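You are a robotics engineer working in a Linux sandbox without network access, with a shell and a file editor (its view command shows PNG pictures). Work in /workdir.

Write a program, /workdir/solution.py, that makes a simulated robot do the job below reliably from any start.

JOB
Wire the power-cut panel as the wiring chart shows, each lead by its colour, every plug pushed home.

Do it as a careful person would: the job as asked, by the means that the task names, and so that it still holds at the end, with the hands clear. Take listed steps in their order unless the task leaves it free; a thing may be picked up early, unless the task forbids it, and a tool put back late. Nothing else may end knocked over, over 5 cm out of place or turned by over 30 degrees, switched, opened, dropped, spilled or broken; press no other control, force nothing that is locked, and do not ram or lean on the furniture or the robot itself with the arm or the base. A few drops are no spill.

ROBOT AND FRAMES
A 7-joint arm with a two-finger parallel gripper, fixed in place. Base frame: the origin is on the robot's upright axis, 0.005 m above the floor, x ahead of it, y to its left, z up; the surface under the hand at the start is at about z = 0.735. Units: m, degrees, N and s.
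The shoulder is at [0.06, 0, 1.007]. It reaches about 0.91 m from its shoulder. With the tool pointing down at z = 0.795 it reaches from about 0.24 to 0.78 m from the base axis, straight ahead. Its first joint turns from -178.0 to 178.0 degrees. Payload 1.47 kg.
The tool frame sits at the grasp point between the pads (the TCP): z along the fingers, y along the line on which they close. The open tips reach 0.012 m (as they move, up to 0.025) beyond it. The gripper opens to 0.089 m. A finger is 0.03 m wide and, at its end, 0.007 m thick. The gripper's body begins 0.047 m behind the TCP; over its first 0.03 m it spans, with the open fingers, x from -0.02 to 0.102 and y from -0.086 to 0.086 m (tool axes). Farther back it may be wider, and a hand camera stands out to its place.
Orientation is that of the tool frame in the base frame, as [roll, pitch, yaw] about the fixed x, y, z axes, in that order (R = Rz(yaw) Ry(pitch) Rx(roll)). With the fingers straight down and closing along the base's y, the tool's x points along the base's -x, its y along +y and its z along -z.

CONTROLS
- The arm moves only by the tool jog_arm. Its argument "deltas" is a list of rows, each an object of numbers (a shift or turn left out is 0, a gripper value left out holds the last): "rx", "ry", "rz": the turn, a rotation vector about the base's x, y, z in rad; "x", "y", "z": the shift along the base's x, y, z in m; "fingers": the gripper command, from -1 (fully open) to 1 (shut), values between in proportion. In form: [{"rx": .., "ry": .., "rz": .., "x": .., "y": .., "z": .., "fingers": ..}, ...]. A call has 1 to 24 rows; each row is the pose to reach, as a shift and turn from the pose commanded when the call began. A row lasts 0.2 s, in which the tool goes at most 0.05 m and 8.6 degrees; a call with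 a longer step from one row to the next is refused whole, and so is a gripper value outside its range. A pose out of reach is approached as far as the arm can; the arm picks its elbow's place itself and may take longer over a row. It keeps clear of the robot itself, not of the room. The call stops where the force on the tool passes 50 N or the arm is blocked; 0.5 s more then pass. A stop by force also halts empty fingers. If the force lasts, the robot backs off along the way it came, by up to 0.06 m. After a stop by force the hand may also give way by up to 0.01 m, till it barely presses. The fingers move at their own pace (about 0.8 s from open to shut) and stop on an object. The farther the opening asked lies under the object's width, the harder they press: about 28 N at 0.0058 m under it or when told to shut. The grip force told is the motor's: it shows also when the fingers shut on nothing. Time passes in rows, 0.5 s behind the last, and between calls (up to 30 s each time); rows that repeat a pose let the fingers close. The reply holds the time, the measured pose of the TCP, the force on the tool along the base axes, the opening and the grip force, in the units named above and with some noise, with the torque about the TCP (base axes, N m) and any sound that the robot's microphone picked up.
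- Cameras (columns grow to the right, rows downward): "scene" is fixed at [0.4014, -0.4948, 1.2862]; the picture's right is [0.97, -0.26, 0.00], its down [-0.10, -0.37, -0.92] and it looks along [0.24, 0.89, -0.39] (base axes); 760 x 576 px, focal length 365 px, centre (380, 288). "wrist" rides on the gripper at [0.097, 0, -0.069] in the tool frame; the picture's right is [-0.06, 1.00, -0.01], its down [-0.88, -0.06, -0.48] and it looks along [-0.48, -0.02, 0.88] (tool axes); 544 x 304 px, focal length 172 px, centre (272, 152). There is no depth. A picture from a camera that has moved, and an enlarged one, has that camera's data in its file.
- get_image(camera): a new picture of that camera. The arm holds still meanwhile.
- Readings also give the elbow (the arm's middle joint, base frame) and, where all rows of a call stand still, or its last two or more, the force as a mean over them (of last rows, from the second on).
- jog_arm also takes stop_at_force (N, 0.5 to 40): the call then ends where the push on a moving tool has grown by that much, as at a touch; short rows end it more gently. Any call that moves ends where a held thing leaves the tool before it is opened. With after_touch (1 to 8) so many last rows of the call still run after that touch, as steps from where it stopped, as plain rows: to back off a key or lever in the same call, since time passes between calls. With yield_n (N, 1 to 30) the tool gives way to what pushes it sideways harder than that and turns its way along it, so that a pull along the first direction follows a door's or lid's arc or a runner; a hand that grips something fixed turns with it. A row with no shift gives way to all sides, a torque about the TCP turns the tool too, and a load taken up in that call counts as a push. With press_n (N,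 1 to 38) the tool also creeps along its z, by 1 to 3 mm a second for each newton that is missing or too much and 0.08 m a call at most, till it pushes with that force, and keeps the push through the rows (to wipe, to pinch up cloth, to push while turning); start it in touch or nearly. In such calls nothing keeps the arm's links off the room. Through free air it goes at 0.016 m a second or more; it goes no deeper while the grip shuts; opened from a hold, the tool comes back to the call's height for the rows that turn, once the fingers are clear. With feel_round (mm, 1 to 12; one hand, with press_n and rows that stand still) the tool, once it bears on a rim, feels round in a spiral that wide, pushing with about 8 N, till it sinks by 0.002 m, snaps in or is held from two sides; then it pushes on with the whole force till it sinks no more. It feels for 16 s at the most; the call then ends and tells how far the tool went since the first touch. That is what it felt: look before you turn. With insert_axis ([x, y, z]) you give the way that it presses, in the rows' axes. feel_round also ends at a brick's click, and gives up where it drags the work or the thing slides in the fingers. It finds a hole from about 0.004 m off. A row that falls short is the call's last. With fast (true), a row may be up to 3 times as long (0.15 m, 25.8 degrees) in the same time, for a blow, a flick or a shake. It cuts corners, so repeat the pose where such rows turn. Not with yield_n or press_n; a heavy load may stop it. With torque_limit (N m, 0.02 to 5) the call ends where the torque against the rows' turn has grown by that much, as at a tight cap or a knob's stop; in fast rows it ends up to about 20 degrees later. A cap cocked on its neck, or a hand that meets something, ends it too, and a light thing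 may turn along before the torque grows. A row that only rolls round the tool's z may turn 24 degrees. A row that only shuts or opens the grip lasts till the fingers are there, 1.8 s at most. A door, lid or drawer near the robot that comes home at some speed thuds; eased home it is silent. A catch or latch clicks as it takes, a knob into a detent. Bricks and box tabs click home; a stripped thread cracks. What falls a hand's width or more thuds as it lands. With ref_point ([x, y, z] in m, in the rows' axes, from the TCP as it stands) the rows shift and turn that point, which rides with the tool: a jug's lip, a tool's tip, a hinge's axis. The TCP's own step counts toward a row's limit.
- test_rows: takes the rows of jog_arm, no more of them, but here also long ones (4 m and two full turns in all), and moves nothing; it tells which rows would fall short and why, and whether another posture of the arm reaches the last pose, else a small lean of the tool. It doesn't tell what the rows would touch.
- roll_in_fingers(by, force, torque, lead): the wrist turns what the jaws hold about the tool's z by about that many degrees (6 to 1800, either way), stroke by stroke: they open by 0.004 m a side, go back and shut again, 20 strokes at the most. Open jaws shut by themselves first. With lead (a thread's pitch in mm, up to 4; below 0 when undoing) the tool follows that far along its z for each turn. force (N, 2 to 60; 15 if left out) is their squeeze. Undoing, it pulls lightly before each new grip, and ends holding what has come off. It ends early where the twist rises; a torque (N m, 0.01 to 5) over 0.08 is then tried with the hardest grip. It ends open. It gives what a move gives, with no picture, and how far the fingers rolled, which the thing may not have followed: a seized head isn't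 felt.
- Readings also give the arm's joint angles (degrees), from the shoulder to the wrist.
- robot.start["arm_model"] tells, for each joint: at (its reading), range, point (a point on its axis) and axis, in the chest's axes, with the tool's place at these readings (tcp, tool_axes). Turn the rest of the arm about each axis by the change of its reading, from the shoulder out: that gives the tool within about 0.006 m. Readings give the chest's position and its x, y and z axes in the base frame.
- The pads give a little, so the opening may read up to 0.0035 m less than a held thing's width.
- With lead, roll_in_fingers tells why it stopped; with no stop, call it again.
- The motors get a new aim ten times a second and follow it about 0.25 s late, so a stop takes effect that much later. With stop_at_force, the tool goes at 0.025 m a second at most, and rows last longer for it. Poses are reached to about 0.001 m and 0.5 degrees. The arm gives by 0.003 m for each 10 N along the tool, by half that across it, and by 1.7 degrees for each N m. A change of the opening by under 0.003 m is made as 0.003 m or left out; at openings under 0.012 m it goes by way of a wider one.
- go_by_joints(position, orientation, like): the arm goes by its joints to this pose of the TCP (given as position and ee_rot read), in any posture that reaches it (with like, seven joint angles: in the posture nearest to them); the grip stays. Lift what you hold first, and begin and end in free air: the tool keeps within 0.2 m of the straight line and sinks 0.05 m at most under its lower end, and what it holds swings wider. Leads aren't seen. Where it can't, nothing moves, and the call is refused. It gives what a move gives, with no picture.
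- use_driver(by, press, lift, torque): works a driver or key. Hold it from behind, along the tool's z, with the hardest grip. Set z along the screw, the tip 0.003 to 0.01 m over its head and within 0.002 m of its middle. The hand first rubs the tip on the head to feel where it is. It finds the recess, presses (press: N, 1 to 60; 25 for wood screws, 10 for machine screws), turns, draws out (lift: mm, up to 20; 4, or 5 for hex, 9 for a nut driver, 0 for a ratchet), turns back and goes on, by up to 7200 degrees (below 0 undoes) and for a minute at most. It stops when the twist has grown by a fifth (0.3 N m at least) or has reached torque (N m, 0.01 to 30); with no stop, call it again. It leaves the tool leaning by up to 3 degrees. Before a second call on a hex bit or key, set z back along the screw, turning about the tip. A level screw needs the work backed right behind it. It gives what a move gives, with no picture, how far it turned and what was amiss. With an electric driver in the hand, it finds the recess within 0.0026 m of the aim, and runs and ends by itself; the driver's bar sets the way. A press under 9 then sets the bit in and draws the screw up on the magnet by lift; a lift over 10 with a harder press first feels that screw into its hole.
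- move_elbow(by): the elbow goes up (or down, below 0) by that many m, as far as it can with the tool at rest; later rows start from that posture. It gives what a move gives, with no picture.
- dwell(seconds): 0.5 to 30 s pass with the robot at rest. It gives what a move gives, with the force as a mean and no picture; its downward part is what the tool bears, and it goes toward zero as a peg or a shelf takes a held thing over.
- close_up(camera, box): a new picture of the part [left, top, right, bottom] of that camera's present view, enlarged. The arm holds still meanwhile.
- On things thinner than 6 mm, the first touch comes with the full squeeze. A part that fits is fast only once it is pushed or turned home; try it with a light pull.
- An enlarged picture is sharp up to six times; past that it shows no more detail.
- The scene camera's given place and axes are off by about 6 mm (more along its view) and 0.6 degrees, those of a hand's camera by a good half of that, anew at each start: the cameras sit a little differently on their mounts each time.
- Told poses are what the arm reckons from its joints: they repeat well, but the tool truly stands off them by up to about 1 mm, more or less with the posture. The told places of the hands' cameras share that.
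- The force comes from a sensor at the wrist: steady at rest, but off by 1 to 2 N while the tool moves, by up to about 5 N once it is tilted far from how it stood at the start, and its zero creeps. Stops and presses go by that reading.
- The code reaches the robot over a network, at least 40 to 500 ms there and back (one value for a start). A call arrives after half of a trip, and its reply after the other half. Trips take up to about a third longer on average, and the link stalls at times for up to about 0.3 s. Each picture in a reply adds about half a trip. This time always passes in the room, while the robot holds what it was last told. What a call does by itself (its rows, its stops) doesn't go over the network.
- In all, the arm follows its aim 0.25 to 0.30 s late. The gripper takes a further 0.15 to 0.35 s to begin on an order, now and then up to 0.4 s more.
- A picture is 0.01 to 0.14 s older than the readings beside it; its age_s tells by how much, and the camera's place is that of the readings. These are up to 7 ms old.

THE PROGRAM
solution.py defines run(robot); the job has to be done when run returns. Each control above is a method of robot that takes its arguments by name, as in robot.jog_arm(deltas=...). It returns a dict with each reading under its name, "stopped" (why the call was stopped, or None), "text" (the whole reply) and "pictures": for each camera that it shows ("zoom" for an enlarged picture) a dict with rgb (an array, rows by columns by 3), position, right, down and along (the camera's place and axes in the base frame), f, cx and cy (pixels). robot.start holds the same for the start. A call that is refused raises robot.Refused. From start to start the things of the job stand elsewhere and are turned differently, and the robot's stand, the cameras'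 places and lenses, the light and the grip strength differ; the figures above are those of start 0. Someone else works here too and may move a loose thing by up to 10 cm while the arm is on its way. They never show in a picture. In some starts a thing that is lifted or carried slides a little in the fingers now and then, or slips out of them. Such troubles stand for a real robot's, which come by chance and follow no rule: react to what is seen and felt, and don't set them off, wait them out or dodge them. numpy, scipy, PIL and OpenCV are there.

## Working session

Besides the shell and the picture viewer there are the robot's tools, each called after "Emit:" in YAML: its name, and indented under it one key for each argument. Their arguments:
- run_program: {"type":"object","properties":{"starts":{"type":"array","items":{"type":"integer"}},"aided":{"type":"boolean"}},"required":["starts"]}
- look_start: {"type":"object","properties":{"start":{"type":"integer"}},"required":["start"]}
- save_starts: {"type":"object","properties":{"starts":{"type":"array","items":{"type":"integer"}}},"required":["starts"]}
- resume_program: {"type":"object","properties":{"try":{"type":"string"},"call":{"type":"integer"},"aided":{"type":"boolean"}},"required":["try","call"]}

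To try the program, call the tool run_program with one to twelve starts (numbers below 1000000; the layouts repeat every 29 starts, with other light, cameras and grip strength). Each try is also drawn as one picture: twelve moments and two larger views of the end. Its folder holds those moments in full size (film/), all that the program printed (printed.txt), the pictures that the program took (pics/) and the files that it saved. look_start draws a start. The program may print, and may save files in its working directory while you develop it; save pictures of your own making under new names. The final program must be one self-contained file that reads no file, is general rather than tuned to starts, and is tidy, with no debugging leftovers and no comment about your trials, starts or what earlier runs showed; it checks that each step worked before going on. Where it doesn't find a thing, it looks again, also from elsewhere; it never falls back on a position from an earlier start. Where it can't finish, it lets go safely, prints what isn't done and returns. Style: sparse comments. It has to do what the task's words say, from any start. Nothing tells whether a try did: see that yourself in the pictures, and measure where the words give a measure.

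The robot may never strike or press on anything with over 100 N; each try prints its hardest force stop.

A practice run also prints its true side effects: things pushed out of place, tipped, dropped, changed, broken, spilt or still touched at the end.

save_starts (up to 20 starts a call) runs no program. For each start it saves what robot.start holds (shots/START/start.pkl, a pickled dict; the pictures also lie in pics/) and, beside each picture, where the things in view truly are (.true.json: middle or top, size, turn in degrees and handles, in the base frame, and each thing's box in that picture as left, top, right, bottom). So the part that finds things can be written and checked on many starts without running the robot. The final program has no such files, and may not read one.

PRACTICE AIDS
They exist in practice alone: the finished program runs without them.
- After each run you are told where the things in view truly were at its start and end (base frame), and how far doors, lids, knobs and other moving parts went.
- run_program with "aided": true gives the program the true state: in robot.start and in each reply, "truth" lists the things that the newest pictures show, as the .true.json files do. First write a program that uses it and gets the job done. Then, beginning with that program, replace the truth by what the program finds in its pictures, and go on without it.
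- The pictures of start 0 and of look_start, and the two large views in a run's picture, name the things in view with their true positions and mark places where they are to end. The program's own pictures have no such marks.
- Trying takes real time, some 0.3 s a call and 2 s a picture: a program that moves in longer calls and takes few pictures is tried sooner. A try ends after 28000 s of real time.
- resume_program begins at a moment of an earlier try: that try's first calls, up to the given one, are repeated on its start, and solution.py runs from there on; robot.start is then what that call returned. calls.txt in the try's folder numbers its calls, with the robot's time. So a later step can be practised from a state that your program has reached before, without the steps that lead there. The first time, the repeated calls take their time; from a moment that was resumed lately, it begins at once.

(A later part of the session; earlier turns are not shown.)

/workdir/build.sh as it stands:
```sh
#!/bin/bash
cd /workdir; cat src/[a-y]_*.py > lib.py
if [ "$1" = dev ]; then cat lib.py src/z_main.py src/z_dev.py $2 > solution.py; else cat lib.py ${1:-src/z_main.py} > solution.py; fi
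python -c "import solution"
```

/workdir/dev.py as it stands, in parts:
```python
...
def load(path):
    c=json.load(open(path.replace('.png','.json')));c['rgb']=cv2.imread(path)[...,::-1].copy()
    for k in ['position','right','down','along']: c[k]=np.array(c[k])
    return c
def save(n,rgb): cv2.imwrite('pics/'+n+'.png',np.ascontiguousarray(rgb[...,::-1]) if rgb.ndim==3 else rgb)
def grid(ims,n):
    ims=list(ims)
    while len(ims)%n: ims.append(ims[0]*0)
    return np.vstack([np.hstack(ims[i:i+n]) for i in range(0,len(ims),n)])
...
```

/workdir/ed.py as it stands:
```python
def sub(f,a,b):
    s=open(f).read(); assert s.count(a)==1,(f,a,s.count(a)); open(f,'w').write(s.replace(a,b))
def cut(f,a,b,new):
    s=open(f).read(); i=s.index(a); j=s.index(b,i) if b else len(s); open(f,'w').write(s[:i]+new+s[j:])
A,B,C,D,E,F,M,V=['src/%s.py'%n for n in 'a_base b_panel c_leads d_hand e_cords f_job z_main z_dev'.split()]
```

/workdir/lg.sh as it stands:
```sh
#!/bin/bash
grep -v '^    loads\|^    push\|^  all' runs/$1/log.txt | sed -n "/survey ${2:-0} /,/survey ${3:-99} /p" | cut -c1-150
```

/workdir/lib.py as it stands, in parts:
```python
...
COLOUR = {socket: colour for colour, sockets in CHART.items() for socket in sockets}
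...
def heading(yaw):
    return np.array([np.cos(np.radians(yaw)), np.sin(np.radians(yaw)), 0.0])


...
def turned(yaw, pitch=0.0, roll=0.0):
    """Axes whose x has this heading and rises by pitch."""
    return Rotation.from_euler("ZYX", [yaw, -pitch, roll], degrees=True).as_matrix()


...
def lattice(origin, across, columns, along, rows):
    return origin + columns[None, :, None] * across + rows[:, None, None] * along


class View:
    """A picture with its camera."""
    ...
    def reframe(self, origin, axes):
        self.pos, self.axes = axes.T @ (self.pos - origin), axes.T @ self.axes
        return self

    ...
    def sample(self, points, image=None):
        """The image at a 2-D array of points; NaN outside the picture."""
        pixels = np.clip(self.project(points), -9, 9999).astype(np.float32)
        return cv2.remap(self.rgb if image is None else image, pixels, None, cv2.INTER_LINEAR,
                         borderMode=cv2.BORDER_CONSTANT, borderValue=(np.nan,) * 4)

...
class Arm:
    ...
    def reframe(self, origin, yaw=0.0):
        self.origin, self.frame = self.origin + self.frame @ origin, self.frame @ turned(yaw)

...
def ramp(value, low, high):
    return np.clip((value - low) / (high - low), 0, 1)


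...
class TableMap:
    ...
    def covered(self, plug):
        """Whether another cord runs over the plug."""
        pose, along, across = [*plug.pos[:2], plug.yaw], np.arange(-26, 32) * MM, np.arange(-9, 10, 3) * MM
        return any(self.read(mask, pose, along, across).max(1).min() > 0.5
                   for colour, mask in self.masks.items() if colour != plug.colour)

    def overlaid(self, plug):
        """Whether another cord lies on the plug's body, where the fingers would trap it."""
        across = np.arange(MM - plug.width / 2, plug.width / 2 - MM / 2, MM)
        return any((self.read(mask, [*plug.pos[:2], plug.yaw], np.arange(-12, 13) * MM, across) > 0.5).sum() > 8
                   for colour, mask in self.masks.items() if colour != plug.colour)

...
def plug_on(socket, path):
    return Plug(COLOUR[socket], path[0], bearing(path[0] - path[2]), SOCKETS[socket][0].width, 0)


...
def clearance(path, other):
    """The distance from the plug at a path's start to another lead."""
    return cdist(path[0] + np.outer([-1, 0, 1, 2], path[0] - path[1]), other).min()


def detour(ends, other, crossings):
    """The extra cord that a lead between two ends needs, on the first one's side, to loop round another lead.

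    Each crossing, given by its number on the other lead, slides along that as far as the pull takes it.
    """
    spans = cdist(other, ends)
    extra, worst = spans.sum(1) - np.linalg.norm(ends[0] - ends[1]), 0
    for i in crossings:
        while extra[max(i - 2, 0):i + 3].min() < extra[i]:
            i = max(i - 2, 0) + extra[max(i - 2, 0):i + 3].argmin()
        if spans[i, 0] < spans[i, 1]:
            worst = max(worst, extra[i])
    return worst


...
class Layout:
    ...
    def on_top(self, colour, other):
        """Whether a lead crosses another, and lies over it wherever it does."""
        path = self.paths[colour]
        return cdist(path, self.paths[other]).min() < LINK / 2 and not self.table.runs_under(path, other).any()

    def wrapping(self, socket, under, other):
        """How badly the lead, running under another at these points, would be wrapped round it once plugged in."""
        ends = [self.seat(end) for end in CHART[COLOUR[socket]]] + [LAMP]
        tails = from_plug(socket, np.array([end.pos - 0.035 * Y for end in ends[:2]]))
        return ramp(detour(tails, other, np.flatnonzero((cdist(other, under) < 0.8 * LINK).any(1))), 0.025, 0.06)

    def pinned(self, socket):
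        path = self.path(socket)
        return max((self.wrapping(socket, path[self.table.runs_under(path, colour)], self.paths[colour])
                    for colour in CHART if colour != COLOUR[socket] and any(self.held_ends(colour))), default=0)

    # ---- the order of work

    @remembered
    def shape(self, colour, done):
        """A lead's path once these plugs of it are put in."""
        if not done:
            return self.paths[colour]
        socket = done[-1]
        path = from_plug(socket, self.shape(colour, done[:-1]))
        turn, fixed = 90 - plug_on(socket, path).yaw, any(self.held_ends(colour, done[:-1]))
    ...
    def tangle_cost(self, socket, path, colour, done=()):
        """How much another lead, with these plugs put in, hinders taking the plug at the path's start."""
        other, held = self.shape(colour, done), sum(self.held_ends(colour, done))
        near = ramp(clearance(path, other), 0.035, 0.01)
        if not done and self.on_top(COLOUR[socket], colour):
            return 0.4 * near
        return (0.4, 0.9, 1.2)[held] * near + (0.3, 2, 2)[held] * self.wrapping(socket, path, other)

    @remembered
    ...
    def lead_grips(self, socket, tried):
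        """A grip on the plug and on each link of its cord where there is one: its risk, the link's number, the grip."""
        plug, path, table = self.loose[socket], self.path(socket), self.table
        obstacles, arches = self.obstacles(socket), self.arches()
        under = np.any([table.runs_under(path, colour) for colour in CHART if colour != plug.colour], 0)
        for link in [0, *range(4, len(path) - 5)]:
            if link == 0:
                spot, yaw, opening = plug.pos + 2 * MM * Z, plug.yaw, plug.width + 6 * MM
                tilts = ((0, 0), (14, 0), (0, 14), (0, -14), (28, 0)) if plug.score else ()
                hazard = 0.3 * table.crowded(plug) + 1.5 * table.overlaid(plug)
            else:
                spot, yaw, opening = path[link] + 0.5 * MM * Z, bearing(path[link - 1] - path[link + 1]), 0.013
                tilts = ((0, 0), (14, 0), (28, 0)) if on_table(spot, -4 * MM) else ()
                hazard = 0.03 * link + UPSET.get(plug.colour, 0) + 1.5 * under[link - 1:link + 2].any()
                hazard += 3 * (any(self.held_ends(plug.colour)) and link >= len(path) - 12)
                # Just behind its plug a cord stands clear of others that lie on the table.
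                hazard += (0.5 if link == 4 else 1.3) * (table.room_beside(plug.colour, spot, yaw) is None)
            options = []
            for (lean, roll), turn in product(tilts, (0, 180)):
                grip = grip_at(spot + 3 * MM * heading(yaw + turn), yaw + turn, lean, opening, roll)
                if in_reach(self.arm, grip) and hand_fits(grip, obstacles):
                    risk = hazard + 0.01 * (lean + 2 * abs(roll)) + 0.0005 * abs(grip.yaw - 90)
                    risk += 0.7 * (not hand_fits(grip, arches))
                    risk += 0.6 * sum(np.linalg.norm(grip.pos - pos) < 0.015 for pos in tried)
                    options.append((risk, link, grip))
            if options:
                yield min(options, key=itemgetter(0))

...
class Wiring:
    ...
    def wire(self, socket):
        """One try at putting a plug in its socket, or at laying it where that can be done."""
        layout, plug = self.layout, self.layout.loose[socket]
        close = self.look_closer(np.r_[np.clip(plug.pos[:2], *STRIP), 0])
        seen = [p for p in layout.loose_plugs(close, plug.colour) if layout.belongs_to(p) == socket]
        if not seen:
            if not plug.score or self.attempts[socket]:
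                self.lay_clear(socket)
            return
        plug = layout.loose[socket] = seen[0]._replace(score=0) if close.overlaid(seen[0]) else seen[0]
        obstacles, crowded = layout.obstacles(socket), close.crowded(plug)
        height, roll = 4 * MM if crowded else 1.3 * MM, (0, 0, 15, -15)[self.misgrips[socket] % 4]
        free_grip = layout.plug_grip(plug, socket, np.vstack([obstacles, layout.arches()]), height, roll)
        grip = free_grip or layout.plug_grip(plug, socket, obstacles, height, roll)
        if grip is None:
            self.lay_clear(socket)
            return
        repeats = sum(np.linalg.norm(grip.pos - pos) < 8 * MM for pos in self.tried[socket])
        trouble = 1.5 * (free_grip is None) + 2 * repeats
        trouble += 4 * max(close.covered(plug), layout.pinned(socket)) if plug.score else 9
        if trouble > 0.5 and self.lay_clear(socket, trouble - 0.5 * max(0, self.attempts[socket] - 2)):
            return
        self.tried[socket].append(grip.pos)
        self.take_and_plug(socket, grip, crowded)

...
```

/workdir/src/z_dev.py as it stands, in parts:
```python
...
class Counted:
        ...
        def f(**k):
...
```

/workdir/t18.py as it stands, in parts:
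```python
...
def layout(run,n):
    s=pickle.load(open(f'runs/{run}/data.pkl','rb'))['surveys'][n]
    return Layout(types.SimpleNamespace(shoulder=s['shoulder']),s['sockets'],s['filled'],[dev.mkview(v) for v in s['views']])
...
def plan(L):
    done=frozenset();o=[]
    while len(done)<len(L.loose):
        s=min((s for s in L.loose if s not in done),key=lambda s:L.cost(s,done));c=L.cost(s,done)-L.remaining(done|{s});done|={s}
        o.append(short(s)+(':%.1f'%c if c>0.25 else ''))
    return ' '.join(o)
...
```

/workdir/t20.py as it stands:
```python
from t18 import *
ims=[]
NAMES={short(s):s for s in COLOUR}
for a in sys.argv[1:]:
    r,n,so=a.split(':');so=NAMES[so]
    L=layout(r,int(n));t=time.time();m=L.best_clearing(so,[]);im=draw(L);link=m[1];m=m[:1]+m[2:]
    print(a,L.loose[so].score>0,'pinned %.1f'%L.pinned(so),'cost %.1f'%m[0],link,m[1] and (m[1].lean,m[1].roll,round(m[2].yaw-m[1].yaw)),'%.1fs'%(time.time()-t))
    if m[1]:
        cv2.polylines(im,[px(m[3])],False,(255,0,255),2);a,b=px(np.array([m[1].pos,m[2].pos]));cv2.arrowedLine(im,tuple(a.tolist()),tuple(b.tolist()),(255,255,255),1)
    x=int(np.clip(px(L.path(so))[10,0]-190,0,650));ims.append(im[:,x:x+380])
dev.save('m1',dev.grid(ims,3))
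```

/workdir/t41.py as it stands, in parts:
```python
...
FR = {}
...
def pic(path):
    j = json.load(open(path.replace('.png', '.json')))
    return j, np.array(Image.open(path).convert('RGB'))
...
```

```bash
cd /workdir && cat > p.py <<'EOF'
from ed import *
sub(E, '''def detour(ends''', '''def snaring(plug, other):
    """How tightly another lead loops round a finger that comes down beside the plug."""
    fingers = plug.pos + np.outer([-0.015, 0.015], heading(plug.yaw + 90))
    rays = (other - fingers[:, None]) @ [1, 1j, 0]
    winding = (np.angle(rays[:, 1:] * rays[:, :-1].conj(), deg=True) * (abs(rays[:, 1:]) < 0.05)).sum(1)
    return ramp(abs(winding).max(), 205, 255)


def detour(ends''')
sub(E, '''    # ---- the order of work
''', '''    def snared(self, plug):
        return max(snaring(plug, path) for colour, path in self.paths.items() if colour != plug.colour)

    # ---- the order of work
''')
sub(E, '''        near = ramp(clearance(path, other), 0.035, 0.01)
        if not done and self.on_top(COLOUR[socket], colour):
            return 0.4 * near
        return (0.4, 0.9, 1.2)[held] * near + (0.3, 2, 2)[held] * self.wrapping(socket, path, other)
''', '''        near, snare = ramp(clearance(path, other), 0.035, 0.01), snaring(plug_on(socket, path), other)
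        if not done and self.on_top(COLOUR[socket], colour):
            return 0.4 * near + snare
        return (0.4, 0.9, 1.2)[held] * near + snare + (0.3, 2, 2)[held] * self.wrapping(socket, path, other)
''')
sub(E, "1.5 * table.overlaid(plug)", "1.5 * max(table.overlaid(plug), self.snared(plug))")
sub(F, "max(close.covered(plug), layout.pinned(socket))", "max(close.covered(plug), layout.pinned(socket), layout.snared(plug))")
EOF
python p.py; ./build.sh dev; python t20.py 030_start49:5:yelR 030_start51:9:yelR 032_start45:5:yelR 038_start100:5:yelR 045_start58:6:yelR 030_start30:12:redL; python - <<'EOF'
from t18 import *
for r,ns in (('045_start58',(0,2,3,5,6)),('038_start100',(0,3,4,5))):
    for n in ns:
        t=time.time();L=layout(r,n);print(r,n,plan(L),'%.1f'%(time.time()-t))
EOF
./lg.sh 045_start58 0 10 | grep '^---\|^wire' | cut -c1-120
```

```text
030_start49:5:yelR True pinned 0.0 cost 2.1 4 (0, 0, 0) 1.9s
030_start51:9:yelR True pinned 0.0 cost 1.8 4 (0, 0, 0) 1.9s
032_start45:5:yelR True pinned 0.0 cost 1.6 8 (0, 0, 0) 1.9s
038_start100:5:yelR True pinned 0.0 cost 2.0 4 (0, 0, 70) 1.8s
045_start58:6:yelR True pinned 0.0 cost 2.0 4 (0, 0, 35) 1.8s
030_start30:12:redL False pinned 0.0 cost 4.0 18 (0, 0, 0) 2.6s
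045_start58 0 whiR:1.4 yelL yelR:0.7 blaR:1.1 blaL:3.5 greL:1.1 whiL bluL redR:2.0 redL bluR 1.0
045_start58 2 yelL yelR:0.7 blaL:3.2 whiR:1.0 greL:1.1 bluL redR:2.0 blaR:1.1 redL whiL bluR 1.0
045_start58 3 whiR:1.0 greL:1.0 blaL:0.9 yelR:1.2 bluL redR:1.9 redL blaR whiL bluR 0.9
045_start58 5 blaL:0.8 yelR:1.2 bluL redR:1.9 redL bluR blaR greL whiL 0.8
045_start58 6 yelR:2.3 blaR:1.0 bluL redR:1.9 bluR redL greL whiL 0.8
038_start100 0 yelL redL:0.7 blaR:1.0 redR blaL yelR:2.9 whiL:0.4 whiR:0.3 bluL:1.4 greL:0.8 bluR 0.8
038_start100 3 redR blaL:0.6 yelR:2.3 whiL:0.4 whiR:0.3 bluL:1.3 greL:0.8 bluR blaR 0.8
038_start100 4 blaL:0.6 yelR:1.5 whiL:0.4 whiR:0.3 bluL:1.3 greL:0.7 bluR blaR 0.7
038_start100 5 yelR:2.4 whiL:0.4 whiR:0.3 bluL:1.2 greL:0.9 bluR blaR 0.7
--- survey 0 call 39 whiR:1.4 yelL yelR:0.7 blaR:1.1 blaL:3.5 greL:1.1 whiL bluL redR:2.0 redL bluR
wire whiR white12(700,-44,13;0.82) 
--- survey 1 call 64 blaL:0.4 yelL yelR:3.7 whiR:1.1 greL:1.1 bluL redR:2.0 blaR:1.1 redL whiL bluR
wire blaL black12(57,-26,142;0.69) 
--- survey 2 call 87 yelL yelR:0.7 blaL:3.2 whiR:1.0 greL:1.1 bluL redR:2.0 blaR:1.1 redL whiL bluR
wire yelL yellow15(-19,-108,196;0.74) 
--- survey 3 call 117 whiR:1.0 greL:1.0 blaL:0.9 yelR:1.2 bluL redR:1.9 redL blaR whiL bluR
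wire whiR white12(726,-59,13;0.82) 
--- survey 4 call 145 greL:1.0 blaL:0.8 yelR:1.2 bluL redR:1.9 redL bluR blaR whiL
wire greL green12(470,-10,163;0.77) 
--- survey 5 call 168 blaL:0.8 yelR:1.2 bluL redR:1.9 redL bluR blaR greL whiL
wire blaL black12(84,-29,144;0.79) 
--- survey 6 call 198 yelR:1.3 blaR:1.0 bluL redR:1.9 bluR redL greL whiL
wire yelR yellow15(255,-112,29;0.76) 
--- survey 7 call 222 blaR:1.0 yelR bluL redR:1.9 redL bluR greL whiL
wire blaR black12(336,-10,17;0.66) 
--- survey 8 call 232 blaR:1.0 yelR:0.5 bluL redR:2.0 redL bluR greL whiL
wire blaR black12(335,-10,16;0.68) 
--- survey 9 call 242 blaR:1.0 yelR:0.4 bluL redR:2.0 redL bluR greL whiL
wire blaR black12(336,-9,16;0.72) 
--- survey 10 call 260 blaR:1.0 yelR bluL redR:2.0 redL bluR greL whiL
```

View /workdir/pics/m1.png

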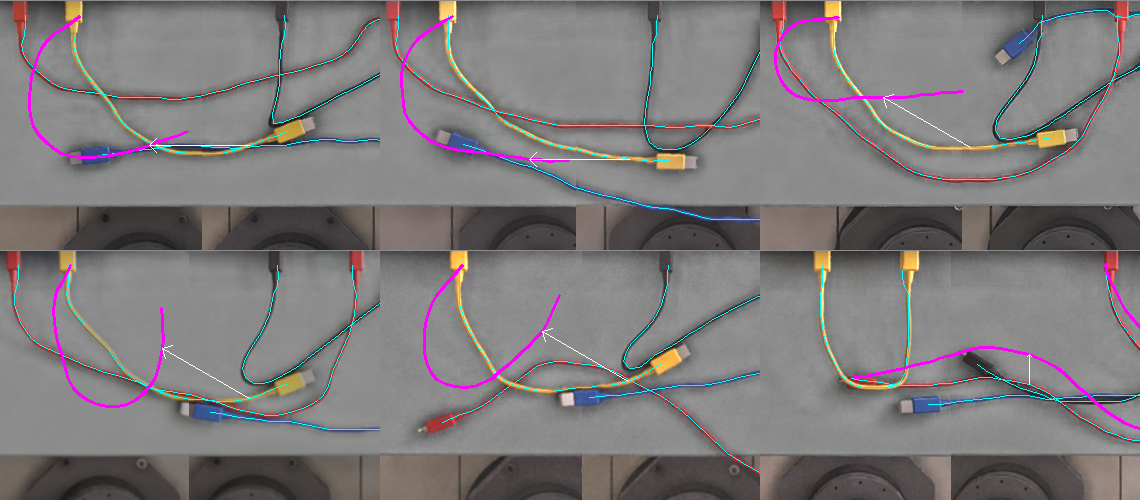

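Emit:
run_program:
  starts: [58,67,68,69,74,75,77,78,88,90,99,129]

```text
start 58: the program ran to its end; ended at 905 s after 483 calls; force stops 0; side effects: none; picture: runs/050_start58/film.png
truly, at the start (base frame, m): red lead middle [0.22, 0.38, 0.737]; red plug middle [0.02, 0.503, 0.741], turned 79.0 degrees; red plug middle [0.413, 0.236, 0.741], turned -96.0 degrees; black lead middle [0.228, 0.505, 0.738]; black plug middle [0.121, 0.615, 0.741], turned 24.0 degrees; black plug middle [0.376, 0.454, 0.741], turned -101.0 degrees; yellow lead middle [0.149, 0.528, 0.738]; yellow plug middle [0.011, 0.586, 0.741], turned 75.0 degrees; yellow plug middle [0.272, 0.442, 0.741], turned -113.0 degrees; blue lead middle [0.44, 0.307, 0.738]; blue plug middle [0.156, 0.449, 0.742], turned 63.0 degrees; blue plug middle [0.682, 0.119, 0.741], turned -157.0 degrees; white lead middle [0.527, 0.295, 0.739]; white plug middle [0.416, 0.345, 0.74], turned 39.0 degrees; white plug middle [0.655, 0.258, 0.742], turned -107.0 degrees; green lead middle [0.617, 0.277, 0.739]
truly, at the end (base frame, m): red lead middle [0.164, 0.469, 0.748]; red plug middle [0.078, 0.655, 0.769], turned -32.0 degrees; red plug middle [0.362, 0.478, 0.769], turned -32.0 degrees; black lead middle [0.305, 0.413, 0.754]; black plug middle [0.298, 0.517, 0.769], turned -32.0 degrees; black plug middle [0.397, 0.454, 0.769], turned -33.0 degrees; yellow lead middle [0.112, 0.538, 0.756]; yellow plug middle [0.122, 0.631, 0.769], turned -33.0 degrees; yellow plug middle [0.191, 0.587, 0.769], turned -31.0 degrees; blue lead middle [0.392, 0.316, 0.745]; blue plug middle [0.263, 0.542, 0.769], turned -32.0 degrees; blue plug middle [0.629, 0.313, 0.769], turned -32.0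 degrees; white lead middle [0.495, 0.318, 0.763]; white plug middle [0.471, 0.409, 0.77], turned -32.0 degrees; white plug middle [0.58, 0.34, 0.769], turned -32.0 degrees; green lead middle [0.601, 0.265, 0.744]
All leads are wired as the chart shows, and every plug is home.
whiR~ 1 blaL~ 2 greL~ 3 yelR~ 4 5 6 7 8 9 10 11

start 67: the program ran to its end; ended at 977 s after 478 calls; force stops 0; side effects: none; picture: runs/050_start67/film.png
truly, at the start (base frame, m): red lead middle [0.332, 0.446, 0.754]; red plug middle [0.146, 0.583, 0.754], turned 64.0 degrees; red plug middle [0.469, 0.239, 0.754], turned -125.0 degrees; black lead middle [0.308, 0.469, 0.751]; black plug middle [0.203, 0.59, 0.754], turned 38.0 degrees; black plug middle [0.423, 0.357, 0.754], turned -128.0 degrees; yellow lead middle [0.279, 0.552, 0.751]; yellow plug middle [0.168, 0.651, 0.754], turned 60.0 degrees; yellow plug middle [0.406, 0.475, 0.754], turned -108.0 degrees; blue lead middle [0.383, 0.354, 0.75]; blue plug middle [0.13, 0.512, 0.754], turned 93.0 degrees; blue plug middle [0.634, 0.175, 0.754], turned -133.0 degrees; white lead middle [0.613, 0.253, 0.752]; white plug middle [0.498, 0.321, 0.753], turned 54.0 degrees; white plug middle [0.743, 0.231, 0.754], turned -88.0 degrees; green lead middle [0.652, 0.262, 0.752]
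truly, at the end (base frame, m): red lead middle [0.237, 0.486, 0.761]; red plug middle [0.164, 0.678, 0.782], turned -36.0 degrees; red plug middle [0.432, 0.477, 0.781], turned -36.0 degrees; black lead middle [0.366, 0.422, 0.765]; black plug middle [0.372, 0.523, 0.781], turned -37.0 degrees; black plug middle [0.466, 0.452, 0.782], turned -36.0 degrees; yellow lead middle [0.208, 0.581, 0.769]; yellow plug middle [0.205, 0.649, 0.782], turned -37.0 degrees; yellow plug middle [0.27, 0.601, 0.782], turned -37.0 degrees; blue lead middle [0.433, 0.323, 0.759]; blue plug middle [0.338, 0.55, 0.781], turned -36.0 degrees; blue plug middle [0.685, 0.292, 0.782], turned -38.0 degrees; white lead middle [0.547, 0.307, 0.769]; white plug middle [0.536, 0.401, 0.782], turned -36.0 degrees; white plug middle [0.639, 0.324, 0.782], turned -36.0 degrees; green lead middle [0.64, 0.247, 0.759]
All leads are wired as the chart shows, and every plug is home.
1 blaL~ 2 3 yelL~ yelL~ 4 5 6 7 greL~ 8 9 10 11

start 68: the program ran to its end; ended at 834 s after 458 calls; force stops 0; side effects: none; picture: runs/050_start68/film.png
truly, at the start (base frame, m): red lead middle [0.354, 0.335, 0.742]; red plug middle [0.121, 0.466, 0.745], turned 61.0 degrees; red plug middle [0.587, 0.204, 0.745], turned -119.0 degrees; black lead middle [0.399, 0.421, 0.742]; black plug middle [0.288, 0.536, 0.745], turned 44.0 degrees; black plug middle [0.511, 0.316, 0.745], turned -155.0 degrees; yellow lead middle [0.265, 0.451, 0.742]; yellow plug middle [0.121, 0.496, 0.746], turned 74.0 degrees; yellow plug middle [0.393, 0.37, 0.746], turned -134.0 degrees; blue lead middle [0.479, 0.23, 0.742]; blue plug middle [0.257, 0.431, 0.746], turned 15.0 degrees; blue plug middle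 [0.755, 0.077, 0.746], turned -119.0 degrees; white lead middle [0.731, 0.121, 0.742]; white plug middle [0.636, 0.203, 0.744], turned 23.0 degrees; white plug middle [0.859, 0.097, 0.745], turned -101.0 degrees; green lead middle [0.728, 0.221, 0.743]
truly, at the end (base frame, m): red lead middle [0.284, 0.403, 0.752]; red plug middle [0.197, 0.591, 0.773], turned -32.0 degrees; red plug middle [0.478, 0.412, 0.773], turned -32.0 degrees; black lead middle [0.428, 0.347, 0.757]; black plug middle [0.415, 0.452, 0.773], turned -33.0 degrees; black plug middle [0.515, 0.388, 0.773], turned -33.0 degrees; yellow lead middle [0.233, 0.471, 0.762]; yellow plug middle [0.24, 0.566, 0.773], turned -33.0 degrees; yellow plug middle [0.308, 0.522, 0.774], turned -32.0 degrees; blue lead middle [0.489, 0.256, 0.751]; blue plug middle [0.38, 0.477, 0.773], turned -33.0 degrees; blue plug middle [0.743, 0.243, 0.773], turned -33.0 degrees; white lead middle [0.603, 0.248, 0.764]; white plug middle [0.587, 0.342, 0.773], turned -33.0 degrees; white plug middle [0.696, 0.272, 0.774], turned -33.0 degrees; green lead middle [0.728, 0.207, 0.751]
All leads are wired as the chart shows, and every plug is home.
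greL~ yelL~ 1 2 3 4 5 6 7 8 9 10 bluL~ 11

start 69: the program ran to its end; ended at 819 s after 436 calls; force stops 0; side effects: none; picture: runs/050_start69/film.png
truly, at the start (base frame, m): red lead middle [0.285, 0.333, 0.75]; red plug middle [0.054, 0.432, 0.753], turned 31.0 degrees; red plug middle [0.509, 0.202, 0.753], turned -121.0 degrees; black lead middle [0.296, 0.431, 0.75]; black plug middle [0.172, 0.532, 0.753], turned 58.0 degrees; black plug middle [0.416, 0.324, 0.753], turned -119.0 degrees; yellow lead middle [0.154, 0.433, 0.75]; yellow plug middle [0.055, 0.538, 0.754], turned 35.0 degrees; yellow plug middle [0.274, 0.417, 0.754], turned -71.0 degrees; blue lead middle [0.486, 0.195, 0.75]; blue plug middle [0.209, 0.352, 0.754], turned 63.0 degrees; blue plug middle [0.763, 0.038, 0.754], turned -120.0 degrees; white lead middle [0.633, 0.127, 0.752]; white plug middle [0.561, 0.234, 0.752], turned 22.0 degrees; white plug middle [0.748, 0.097, 0.754], turned -77.0 degrees; green lead middle [0.662, 0.229, 0.751]
truly, at the end (base frame, m): red lead middle [0.213, 0.392, 0.76]; red plug middle [0.119, 0.58, 0.781], turned -31.0 degrees; red plug middle [0.405, 0.407, 0.782], turned -31.0 degrees; black lead middle [0.346, 0.344, 0.765]; black plug middle [0.341, 0.446, 0.781], turned -32.0 degrees; black plug middle [0.442, 0.385, 0.781], turned -31.0 degrees; yellow lead middle [0.169, 0.458, 0.769]; yellow plug middle [0.163, 0.556, 0.781], turned -31.0 degrees; yellow plug middle [0.232, 0.514, 0.781], turned -31.0 degrees; blue lead middle [0.424, 0.251, 0.759]; blue plug middle [0.305, 0.47, 0.781], turned -31.0 degrees; blue plug middle [0.675, 0.247, 0.781], turned -31.0 degrees; white lead middle [0.536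, 0.247, 0.774]; white plug middle [0.516, 0.34, 0.781], turned -31.0 degrees; white plug middle [0.626, 0.274, 0.781], turned -31.0 degrees; green lead middle [0.643, 0.2, 0.757]
All leads are wired as the chart shows, and every plug is home.
greL~ 1 2 3 4 5 6 7 8 redR~ 9 10 11

start 74: the program ran to its end; ended at 830 s after 412 calls; force stops 0; side effects: none; picture: runs/050_start74/film.png
truly, at the start (base frame, m): red lead middle [0.384, 0.172, 0.736]; red plug middle [0.274, 0.394, 0.74], turned -21.0 degrees; red plug middle [0.502, -0.062, 0.74], turned -152.0 degrees; black lead middle [0.405, 0.304, 0.737]; black plug middle [0.348, 0.453, 0.74], turned 13.0 degrees; black plug middle [0.504, 0.18, 0.74], turned -131.0 degrees; yellow lead middle [0.353, 0.336, 0.737]; yellow plug middle [0.287, 0.475, 0.741], turned 26.0 degrees; yellow plug middle [0.42, 0.198, 0.741], turned -154.0 degrees; blue lead middle [0.561, 0.032, 0.737]; blue plug middle [0.431, 0.3, 0.741], turned 72.0 degrees; blue plug middle [0.688, -0.234, 0.741], turned -106.0 degrees; white lead middle [0.578, -0.048, 0.737]; white plug middle [0.503, 0.066, 0.739], turned 34.0 degrees; white plug middle [0.654, -0.161, 0.74], turned -146.0 degrees; green lead middle [0.627, -0.07, 0.739]
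truly, at the end (base frame, m): red lead middle [0.33, 0.309, 0.747]; red plug middle [0.51, 0.229, 0.768], turned -59.0 degrees; black lead middle [0.426, 0.211, 0.755]; black plug middle [0.471, 0.293, 0.769], turned -57.0 degrees; black plug middle [0.533, 0.193, 0.768], turned 14.0 degrees; yellow lead middle [0.317, 0.392, 0.755]; yellow plug middle [0.365, 0.474, 0.768], turned -59.0 degrees; yellow plug middle [0.408, 0.405, 0.768], turned -59.0 degrees; blue lead middle [0.524, 0.09, 0.748]; blue plug middle [0.452, 0.332, 0.768], turned -59.0 degrees; blue plug middle [0.674, -0.038, 0.768], turned -59.0 degrees; white lead middle [0.551, 0.028, 0.757]; white plug middle [0.577, 0.119, 0.768], turned -59.0 degrees; white plug middle [0.644, 0.009, 0.768], turned -59.0 degrees; green lead middle [0.628, -0.063, 0.744]; green plug middle [0.6, 0.083, 0.768], turned -59.0 degrees
All leads are wired as the chart shows, and every plug is home.
1 2 3 4 5 yelR~ 6 7 8 9 10 11

start 75: the program ran to its end; ended at 983 s after 476 calls; force stops 0; side effects: none; picture: runs/050_start75/film.png
truly, at the start (base frame, m): red lead middle [0.438, 0.083, 0.737]; red plug middle [0.295, 0.306, 0.741], turned 39.0 degrees; red plug middle [0.588, -0.134, 0.741], turned -141.0 degrees; black lead middle [0.469, 0.231, 0.738]; black plug middle [0.404, 0.374, 0.741], turned 14.0 degrees; black plug middle [0.558, 0.101, 0.741], turned -137.0 degrees; yellow lead middle [0.427, 0.242, 0.738]; yellow plug middle [0.369, 0.381, 0.741], turned 7.0 degrees; yellow plug middle [0.502, 0.109, 0.741], turned -147.0 degrees; blue lead middle [0.559, -0.077, 0.738]; blue plug middle [0.354, 0.165, 0.741], turned 39.0 degrees; blue plug middle [0.754, -0.328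, 0.741], turned -142.0 degrees; white lead middle [0.62, -0.07, 0.74]; white plug middle [0.531, 0.032, 0.74], turned 47.0 degrees; white plug middle [0.709, -0.172, 0.741], turned -127.0 degrees; green lead middle [0.701, -0.183, 0.739]
truly, at the end (base frame, m): red lead middle [0.393, 0.195, 0.748]; red plug middle [0.577, 0.116, 0.769], turned -58.0 degrees; black lead middle [0.502, 0.077, 0.753]; black plug middle [0.536, 0.179, 0.769], turned -58.0 degrees; black plug middle [0.6, 0.079, 0.769], turned -57.0 degrees; yellow lead middle [0.385, 0.269, 0.755]; yellow plug middle [0.427, 0.357, 0.769], turned -58.0 degrees; yellow plug middle [0.469, 0.287, 0.769], turned -57.0 degrees; blue lead middle [0.532, -0.038, 0.746]; blue plug middle [0.515, 0.216, 0.769], turned -57.0 degrees; blue plug middle [0.746, -0.149, 0.769], turned -58.0 degrees; white lead middle [0.621, -0.087, 0.762]; white plug middle [0.645, 0.006, 0.769], turned -58.0 degrees; white plug middle [0.713, -0.103, 0.769], turned -58.0 degrees; green lead middle [0.702, -0.181, 0.745]; green plug middle [0.668, -0.03, 0.769], turned -58.0 degrees
All leads are wired as the chart shows, and every plug is home.
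1 yelL~ blaR~ greL~ 2 3 4 5 6 blaL~ 7 8 9 10 11

start 77: the program ran to its end; ended at 898 s after 453 calls; force stops 0; side effects: none; picture: runs/050_start77/film.png
truly, at the start (base frame, m): red lead middle [0.423, 0.223, 0.745]; red plug middle [0.233, 0.379, 0.747], turned 76.0 degrees; red plug middle [0.584, 0.021, 0.747], turned -130.0 degrees; black lead middle [0.454, 0.291, 0.745]; black plug middle [0.38, 0.435, 0.748], turned 27.0 degrees; black plug middle [0.537, 0.153, 0.747], turned -155.0 degrees; yellow lead middle [0.374, 0.411, 0.744]; yellow plug middle [0.265, 0.509, 0.748], turned 71.0 degrees; yellow plug middle [0.495, 0.328, 0.748], turned -124.0 degrees; blue lead middle [0.578, 0.071, 0.745]; blue plug middle [0.336, 0.278, 0.748], turned 49.0 degrees; blue plug middle [0.82, -0.136, 0.748], turned -131.0 degrees; white lead middle [0.752, 0.022, 0.747]; white plug middle [0.644, 0.078, 0.746], turned 75.0 degrees; white plug middle [0.82, -0.085, 0.748], turned -137.0 degrees; green lead middle [0.737, 0.067, 0.745]
truly, at the end (base frame, m): red lead middle [0.352, 0.327, 0.757]; red plug middle [0.314, 0.527, 0.775], turned -45.0 degrees; red plug middle [0.548, 0.289, 0.775], turned -46.0 degrees; black lead middle [0.477, 0.241, 0.76]; black plug middle [0.495, 0.342, 0.775], turned -46.0 degrees; black plug middle [0.578, 0.258, 0.775], turned -46.0 degrees; yellow lead middle [0.322, 0.404, 0.759]; yellow plug middle [0.35, 0.493, 0.775], turned -46.0 degrees; yellow plug middle [0.407, 0.435, 0.775], turned -46.0 degrees; blue lead middle [0.53, 0.129, 0.752]; blue plug middle [0.466, 0.374, 0.775], turned -45.0 degrees; blue plug middle [0.769, 0.066, 0.775], turned -46.0 degrees; white lead middle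 [0.634, 0.102, 0.765]; white plug middle [0.638, 0.197, 0.775], turned -46.0 degrees; white plug middle [0.728, 0.104, 0.775], turned -45.0 degrees; green lead middle [0.719, 0.027, 0.753]
All leads are wired as the chart shows, and every plug is home.
1 greL~ 2 3 greL~ 4 5 6 yelR~ 7 8 9 10 11

start 78: the program ran to its end; ended at 1140 s after 517 calls; force stops 0; side effects: none; picture: runs/050_start78/film.png
truly, at the start (base frame, m): red lead middle [0.58, 0.206, 0.752]; red plug middle [0.402, 0.393, 0.755], turned 60.0 degrees; red plug middle [0.739, 0.01, 0.755], turned -147.0 degrees; black lead middle [0.394, 0.352, 0.752]; black plug middle [0.296, 0.475, 0.755], turned 26.0 degrees; black plug middle [0.52, 0.256, 0.755], turned -118.0 degrees; yellow lead middle [0.341, 0.359, 0.752]; yellow plug middle [0.228, 0.461, 0.756], turned 52.0 degrees; yellow plug middle [0.454, 0.255, 0.756], turned -129.0 degrees; blue lead middle [0.479, 0.16, 0.752]; blue plug middle [0.268, 0.398, 0.756], turned 45.0 degrees; blue plug middle [0.686, -0.082, 0.756], turned -140.0 degrees; white lead middle [0.718, -0.01, 0.752]; white plug middle [0.618, 0.083, 0.754], turned 47.0 degrees; white plug middle [0.819, -0.103, 0.755], turned -133.0 degrees; green lead middle [0.69, 0.016, 0.755]
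truly, at the end (base frame, m): red lead middle [0.404, 0.338, 0.773]; red plug middle [0.543, 0.277, 0.783], turned -52.0 degrees; black lead middle [0.468, 0.299, 0.777]; black plug middle [0.496, 0.337, 0.783], turned -55.0 degrees; black plug middle [0.569, 0.244, 0.783], turned -53.0 degrees; yellow lead middle [0.379, 0.406, 0.774]; yellow plug middle [0.419, 0.438, 0.783], turned -51.0 degrees; blue lead middle [0.505, 0.126, 0.762]; blue plug middle [0.471, 0.371, 0.783], turned -52.0 degrees; blue plug middle [0.738, 0.031, 0.783], turned -52.0 degrees; white lead middle [0.61, 0.079, 0.775]; white plug middle [0.622, 0.175, 0.783], turned -52.0 degrees; white plug middle [0.702, 0.074, 0.783], turned -52.0 degrees; green lead middle [0.688, -0.006, 0.761]; green plug middle [0.649, 0.142, 0.783], turned -52.0 degrees; rooibos sampler middle [0.863, -0.232, 0.759], turned 39.0 degrees
All leads are wired as the chart shows, and every plug is home.
whiRt~ whiR~ 1 2 3 4 redR~ 5 greL~ 6 7 8 blaRt~ blaR~ 9 10 11

start 88: the program ran to its end; ended at 988 s after 462 calls; force stops 0; side effects: none; picture: runs/050_start88/film.png
truly, at the start (base frame, m): red lead middle [0.485, 0.016, 0.749]; red plug middle [0.349, 0.245, 0.752], turned 34.0 degrees; red plug middle [0.618, -0.213, 0.752], turned -143.0 degrees; black lead middle [0.427, 0.183, 0.749]; black plug middle [0.322, 0.304, 0.752], turned 49.0 degrees; black plug middle [0.526, 0.055, 0.752], turned -140.0 degrees; yellow lead middle [0.43, 0.233, 0.749]; yellow plug middle [0.393, 0.376, 0.752], turned 19.0 degrees; yellow plug middle [0.527, 0.134, 0.752], turned -110.0 degrees; blue lead middle [0.537, -0.073, 0.749]; blue plug middle [0.36, 0.19, 0.752], turned 36.0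 degrees; blue plug middle [0.72, -0.333, 0.752], turned -145.0 degrees; white lead middle [0.671, -0.177, 0.749]; white plug middle [0.589, -0.077, 0.751], turned 70.0 degrees; white plug middle [0.729, -0.301, 0.752], turned -157.0 degrees; green lead middle [0.719, -0.173, 0.75]
truly, at the end (base frame, m): red lead middle [0.394, 0.187, 0.759]; red plug middle [0.397, 0.393, 0.78], turned -57.0 degrees; red plug middle [0.576, 0.111, 0.78], turned -58.0 degrees; black lead middle [0.496, 0.08, 0.763]; black plug middle [0.535, 0.174, 0.779], turned -58.0 degrees; black plug middle [0.598, 0.074, 0.779], turned -57.0 degrees; yellow lead middle [0.376, 0.276, 0.765]; yellow plug middle [0.426, 0.353, 0.78], turned -58.0 degrees; yellow plug middle [0.469, 0.284, 0.78], turned -57.0 degrees; blue lead middle [0.525, -0.043, 0.758]; blue plug middle [0.515, 0.212, 0.78], turned -58.0 degrees; blue plug middle [0.744, -0.154, 0.78], turned -58.0 degrees; white lead middle [0.621, -0.091, 0.771]; white plug middle [0.644, 0.002, 0.78], turned -58.0 degrees; white plug middle [0.713, -0.107, 0.78], turned -58.0 degrees; green lead middle [0.699, -0.185, 0.756]
All leads are wired as the chart shows, and every plug is home.
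1 greL~ 2 3 4 5 blaL~ blaL~ 6 7 8 9 10 11

start 90: the program ran to its end; ended at 905 s after 430 calls; force stops 0; side effects: none; picture: runs/050_start90/film.png
truly, at the start (base frame, m): red lead middle [0.533, 0.129, 0.751]; red plug middle [0.385, 0.351, 0.755], turned 32.0 degrees; red plug middle [0.676, -0.092, 0.755], turned -129.0 degrees; black lead middle [0.487, 0.274, 0.751]; black plug middle [0.396, 0.405, 0.755], turned 22.0 degrees; black plug middle [0.578, 0.152, 0.755], turned -176.0 degrees; yellow lead middle [0.416, 0.318, 0.751]; yellow plug middle [0.328, 0.443, 0.755], turned 35.0 degrees; yellow plug middle [0.504, 0.192, 0.755], turned -144.0 degrees; blue lead middle [0.503, 0.097, 0.751]; blue plug middle [0.317, 0.334, 0.755], turned 50.0 degrees; blue plug middle [0.686, -0.147, 0.755], turned -128.0 degrees; white lead middle [0.786, -0.067, 0.753]; white plug middle [0.725, 0.054, 0.754], turned 29.0 degrees; white plug middle [0.859, -0.181, 0.755], turned -137.0 degrees; green lead middle [0.785, -0.057, 0.753]
truly, at the end (base frame, m): red lead middle [0.438, 0.279, 0.764]; red plug middle [0.406, 0.49, 0.783], turned -52.0 degrees; red plug middle [0.605, 0.223, 0.783], turned -54.0 degrees; black lead middle [0.524, 0.194, 0.765]; black plug middle [0.56, 0.283, 0.782], turned -54.0 degrees; black plug middle [0.63, 0.188, 0.783], turned -54.0 degrees; yellow lead middle [0.396, 0.364, 0.77]; yellow plug middle [0.437, 0.452, 0.783], turned -54.0 degrees; yellow plug middle [0.484, 0.386, 0.783], turned -53.0 degrees; blue lead middle [0.561, 0.073, 0.76]; blue plug middle [0.536, 0.318, 0.782], turned -53.0 degrees; blue plug middle [0.794, -0.028, 0.782], turned -54.0 degrees; white lead middle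 [0.665, 0.026, 0.774]; white plug middle [0.682, 0.119, 0.783], turned -53.0 degrees; white plug middle [0.759, 0.016, 0.783], turned -53.0 degrees; green lead middle [0.756, -0.056, 0.758]
All leads are wired as the chart shows, and every plug is home.
1 2 3 yelR~ 4 whiL~ 5 6 7 8 9 10 11

start 99: the program ran to its end; ended at 1077 s after 566 calls; force stops 0; side effects: none; picture: runs/050_start99/film.png
truly, at the start (base frame, m): red lead middle [0.569, 0.078, 0.746]; red plug middle [0.371, 0.249, 0.75], turned 47.0 degrees; red plug middle [0.759, -0.107, 0.75], turned -134.0 degrees; black lead middle [0.463, 0.24, 0.746]; black plug middle [0.367, 0.367, 0.75], turned 30.0 degrees; black plug middle [0.591, 0.146, 0.75], turned -117.0 degrees; yellow lead middle [0.45, 0.227, 0.75]; yellow plug middle [0.35, 0.322, 0.751], turned 45.0 degrees; yellow plug middle [0.527, 0.099, 0.75], turned -153.0 degrees; blue lead middle [0.469, 0.028, 0.746]; blue plug middle [0.305, 0.293, 0.75], turned 17.0 degrees; blue plug middle [0.655, -0.195, 0.75], turned -85.0 degrees; white lead middle [0.716, -0.167, 0.747]; white plug middle [0.633, -0.079, 0.749], turned 32.0 degrees; white plug middle [0.739, -0.284, 0.75], turned 157.0 degrees; green lead middle [0.726, -0.094, 0.749]
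truly, at the end (base frame, m): red lead middle [0.397, 0.23, 0.755]; red plug middle [0.38, 0.44, 0.777], turned -53.0 degrees; red plug middle [0.577, 0.171, 0.777], turned -54.0 degrees; black lead middle [0.503, 0.129, 0.76]; black plug middle [0.532, 0.231, 0.777], turned -54.0 degrees; black plug middle [0.602, 0.136, 0.777], turned -54.0 degrees; yellow lead middle [0.376, 0.312, 0.763]; yellow plug middle [0.41, 0.401, 0.778], turned -54.0 degrees; yellow plug middle [0.458, 0.335, 0.777], turned -52.0 degrees; blue lead middle [0.529, 0.026, 0.755]; blue plug middle [0.509, 0.267, 0.778], turned -54.0 degrees; blue plug middle [0.765, -0.081, 0.778], turned -54.0 degrees; white lead middle [0.642, -0.028, 0.765]; white plug middle [0.653, 0.067, 0.777], turned -54.0 degrees; white plug middle [0.73, -0.037, 0.777], turned -53.0 degrees; green lead middle [0.71, -0.115, 0.754]
All leads are wired as the chart shows, and every plug is home.
1 2 blaL~ 3 greL~ 4 blaL~ 5 6 7 whiLt whiL~ 8 whiR~ whiR~ whiR~ 9 10 11

start 129: the program ran to its end; ended at 1355 s after 661 calls; force stops 0; side effects: none; picture: runs/050_start129/film.png
truly, at the start (base frame, m): red lead middle [0.483, 0.188, 0.751]; red plug middle [0.273, 0.326, 0.754], turned 78.0 degrees; red plug middle [0.585, -0.035, 0.754], turned -174.0 degrees; black lead middle [0.494, 0.244, 0.751]; black plug middle [0.435, 0.389, 0.754], turned 14.0 degrees; black plug middle [0.601, 0.131, 0.754], turned -131.0 degrees; yellow lead middle [0.396, 0.29, 0.753]; yellow plug middle [0.316, 0.419, 0.755], turned 38.0 degrees; yellow plug middle [0.46, 0.151, 0.755], turned -148.0 degrees; blue lead middle [0.575, -0.042, 0.751]; blue plug middle [0.386, 0.2, 0.755], turned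 26.0 degrees; blue plug middle [0.735, -0.274, 0.755], turned 167.0 degrees; white lead middle [0.747, -0.162, 0.757]; white plug middle [0.657, -0.061, 0.757], turned 42.0 degrees; white plug middle [0.814, -0.259, 0.754], turned -83.0 degrees; green lead middle [0.727, -0.119, 0.752]
truly, at the end (base frame, m): red lead middle [0.408, 0.236, 0.759]; red plug middle [0.404, 0.441, 0.782], turned -56.0 degrees; red plug middle [0.589, 0.163, 0.782], turned -56.0 degrees; black lead middle [0.511, 0.133, 0.766]; black plug middle [0.548, 0.226, 0.782], turned -56.0 degrees; black plug middle [0.614, 0.128, 0.782], turned -56.0 degrees; yellow lead middle [0.387, 0.317, 0.77]; yellow plug middle [0.433, 0.4, 0.782], turned -56.0 degrees; yellow plug middle [0.478, 0.333, 0.783], turned -56.0 degrees; blue lead middle [0.543, 0.009, 0.761]; blue plug middle [0.525, 0.262, 0.782], turned -55.0 degrees; blue plug middle [0.767, -0.096, 0.782], turned -56.0 degrees; white lead middle [0.651, -0.036, 0.768]; white plug middle [0.662, 0.057, 0.782], turned -56.0 degrees; white plug middle [0.734, -0.05, 0.783], turned -56.0 degrees; green lead middle [0.721, -0.128, 0.759]
All leads are wired as the chart shows, and every plug is home.
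blaR~ 1m 2 3 4 yelRt~ yelR~ 5w whiRsp whiR whiR~ 6 whiRsp whiR 7 whiRt~ 8 9 greL~ 10 11
```

```bash
cd /workdir && cp -r src src_050 && python - <<'EOF'
import json
for s in (0,3,200):
    for x in json.load(open(f'shots/{s}/pics/000_scene.true.json'))['things']:
        if 'plug' not in x['name'] and 'lead' not in x['name']: print(s,x)
EOF
```

```text
(no output)
```

```bash
cd /workdir && cat > t46.py <<'EOF'
from t41 import *
import dev
# rectify the standing leaflet by matching against a reference view
sift=cv2.SIFT_create(contrastThreshold=0.02)
ref=np.array(Image.open('runs/043_start100/film/'+sorted(os.listdir('runs/043_start100/film'))[0]).convert('RGB'))
print(ref.shape)
dev.save('m1',np.array(Image.open('runs/038_start100/pics/000_scene.png').convert('RGB')))
EOF
python t46.py
```

```text
(400, 640, 3)
```

View /workdir/pics/m1.png

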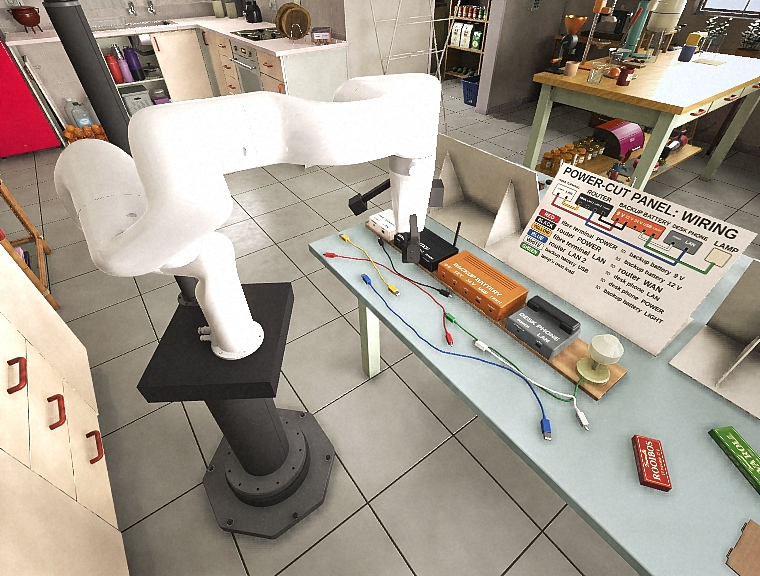

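```bash
cd /workdir && cat > t46.py <<'EOF'
from t41 import *
import dev
sift=cv2.SIFT_create(contrastThreshold=0.02)
def rough(path,n):
    j,im=pic(path); f=FR[n]
    v=View(dict(j,rgb=im)).reframe(np.r_[f[:2],0.74],turned(f[2]))
    up=np.array([0,np.cos(np.radians(55)),np.sin(np.radians(55))])
    return np.nan_to_num(v.sample(lattice(np.array([0.1,0.17,0.0]),X,np.arange(0,0.95,0.001),up,np.arange(0.42,-0.08,-0.001)))).astype(np.uint8)
j,im=pic('runs/038_start100/pics/000_scene.png')
H=cv2.getPerspectiveTransform(np.float32([[561,162],[756,221],[657,356],[505,262]]),np.float32([[0,0],[480,0],[480,320],[0,320]]))
ref=cv2.warpPerspective(im,H,(480,320),flags=cv2.INTER_CUBIC)
k0,d0=sift.detectAndCompute(cv2.cvtColor(ref,cv2.COLOR_RGB2GRAY),None)
best={}
for p in glob.glob('shots/*/pics/000_scene.png')+glob.glob('runs/0[345]*/pics/000_scene.png'):
    s=int(re.search(r'(\d+)/pics',p).group(1)); n=s%29
    r=rough(p,n); k,d=sift.detectAndCompute(cv2.cvtColor(r,cv2.COLOR_RGB2GRAY),None)
    g=[m for m,m2 in cv2.BFMatcher().knnMatch(d,d0,2) if m.distance<0.8*m2.distance]
    if len(g)<10: continue
    H,inl=cv2.findHomography(np.float32([k[m.queryIdx].pt for m in g]),np.float32([k0[m.trainIdx].pt for m in g]),cv2.RANSAC,3)
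    if H is not None and inl.sum()>best.get(n,(0,))[0]: best[n]=(inl.sum(),s,cv2.warpPerspective(r,H,(480,320)))
ims=[]
for n in range(29):
    im=cv2.resize(best[n][2][135:265,:450],None,fx=0.8,fy=0.8,interpolation=cv2.INTER_AREA); cv2.putText(im,str(n),(335,98),0,0.45,(255,0,0),1); ims.append(im)
dev.save('m1',dev.grid(ims,4)); print([int(best[n][0]) for n in range(29)])
EOF
python t46.py
```

```text
[216, 445, 149, 243, 194, 352, 191, 184, 173, 167, 251, 201, 143, 1711, 153, 194, 390, 117, 185, 129, 233, 152, 380, 229, 119, 265, 175, 327, 211]
```

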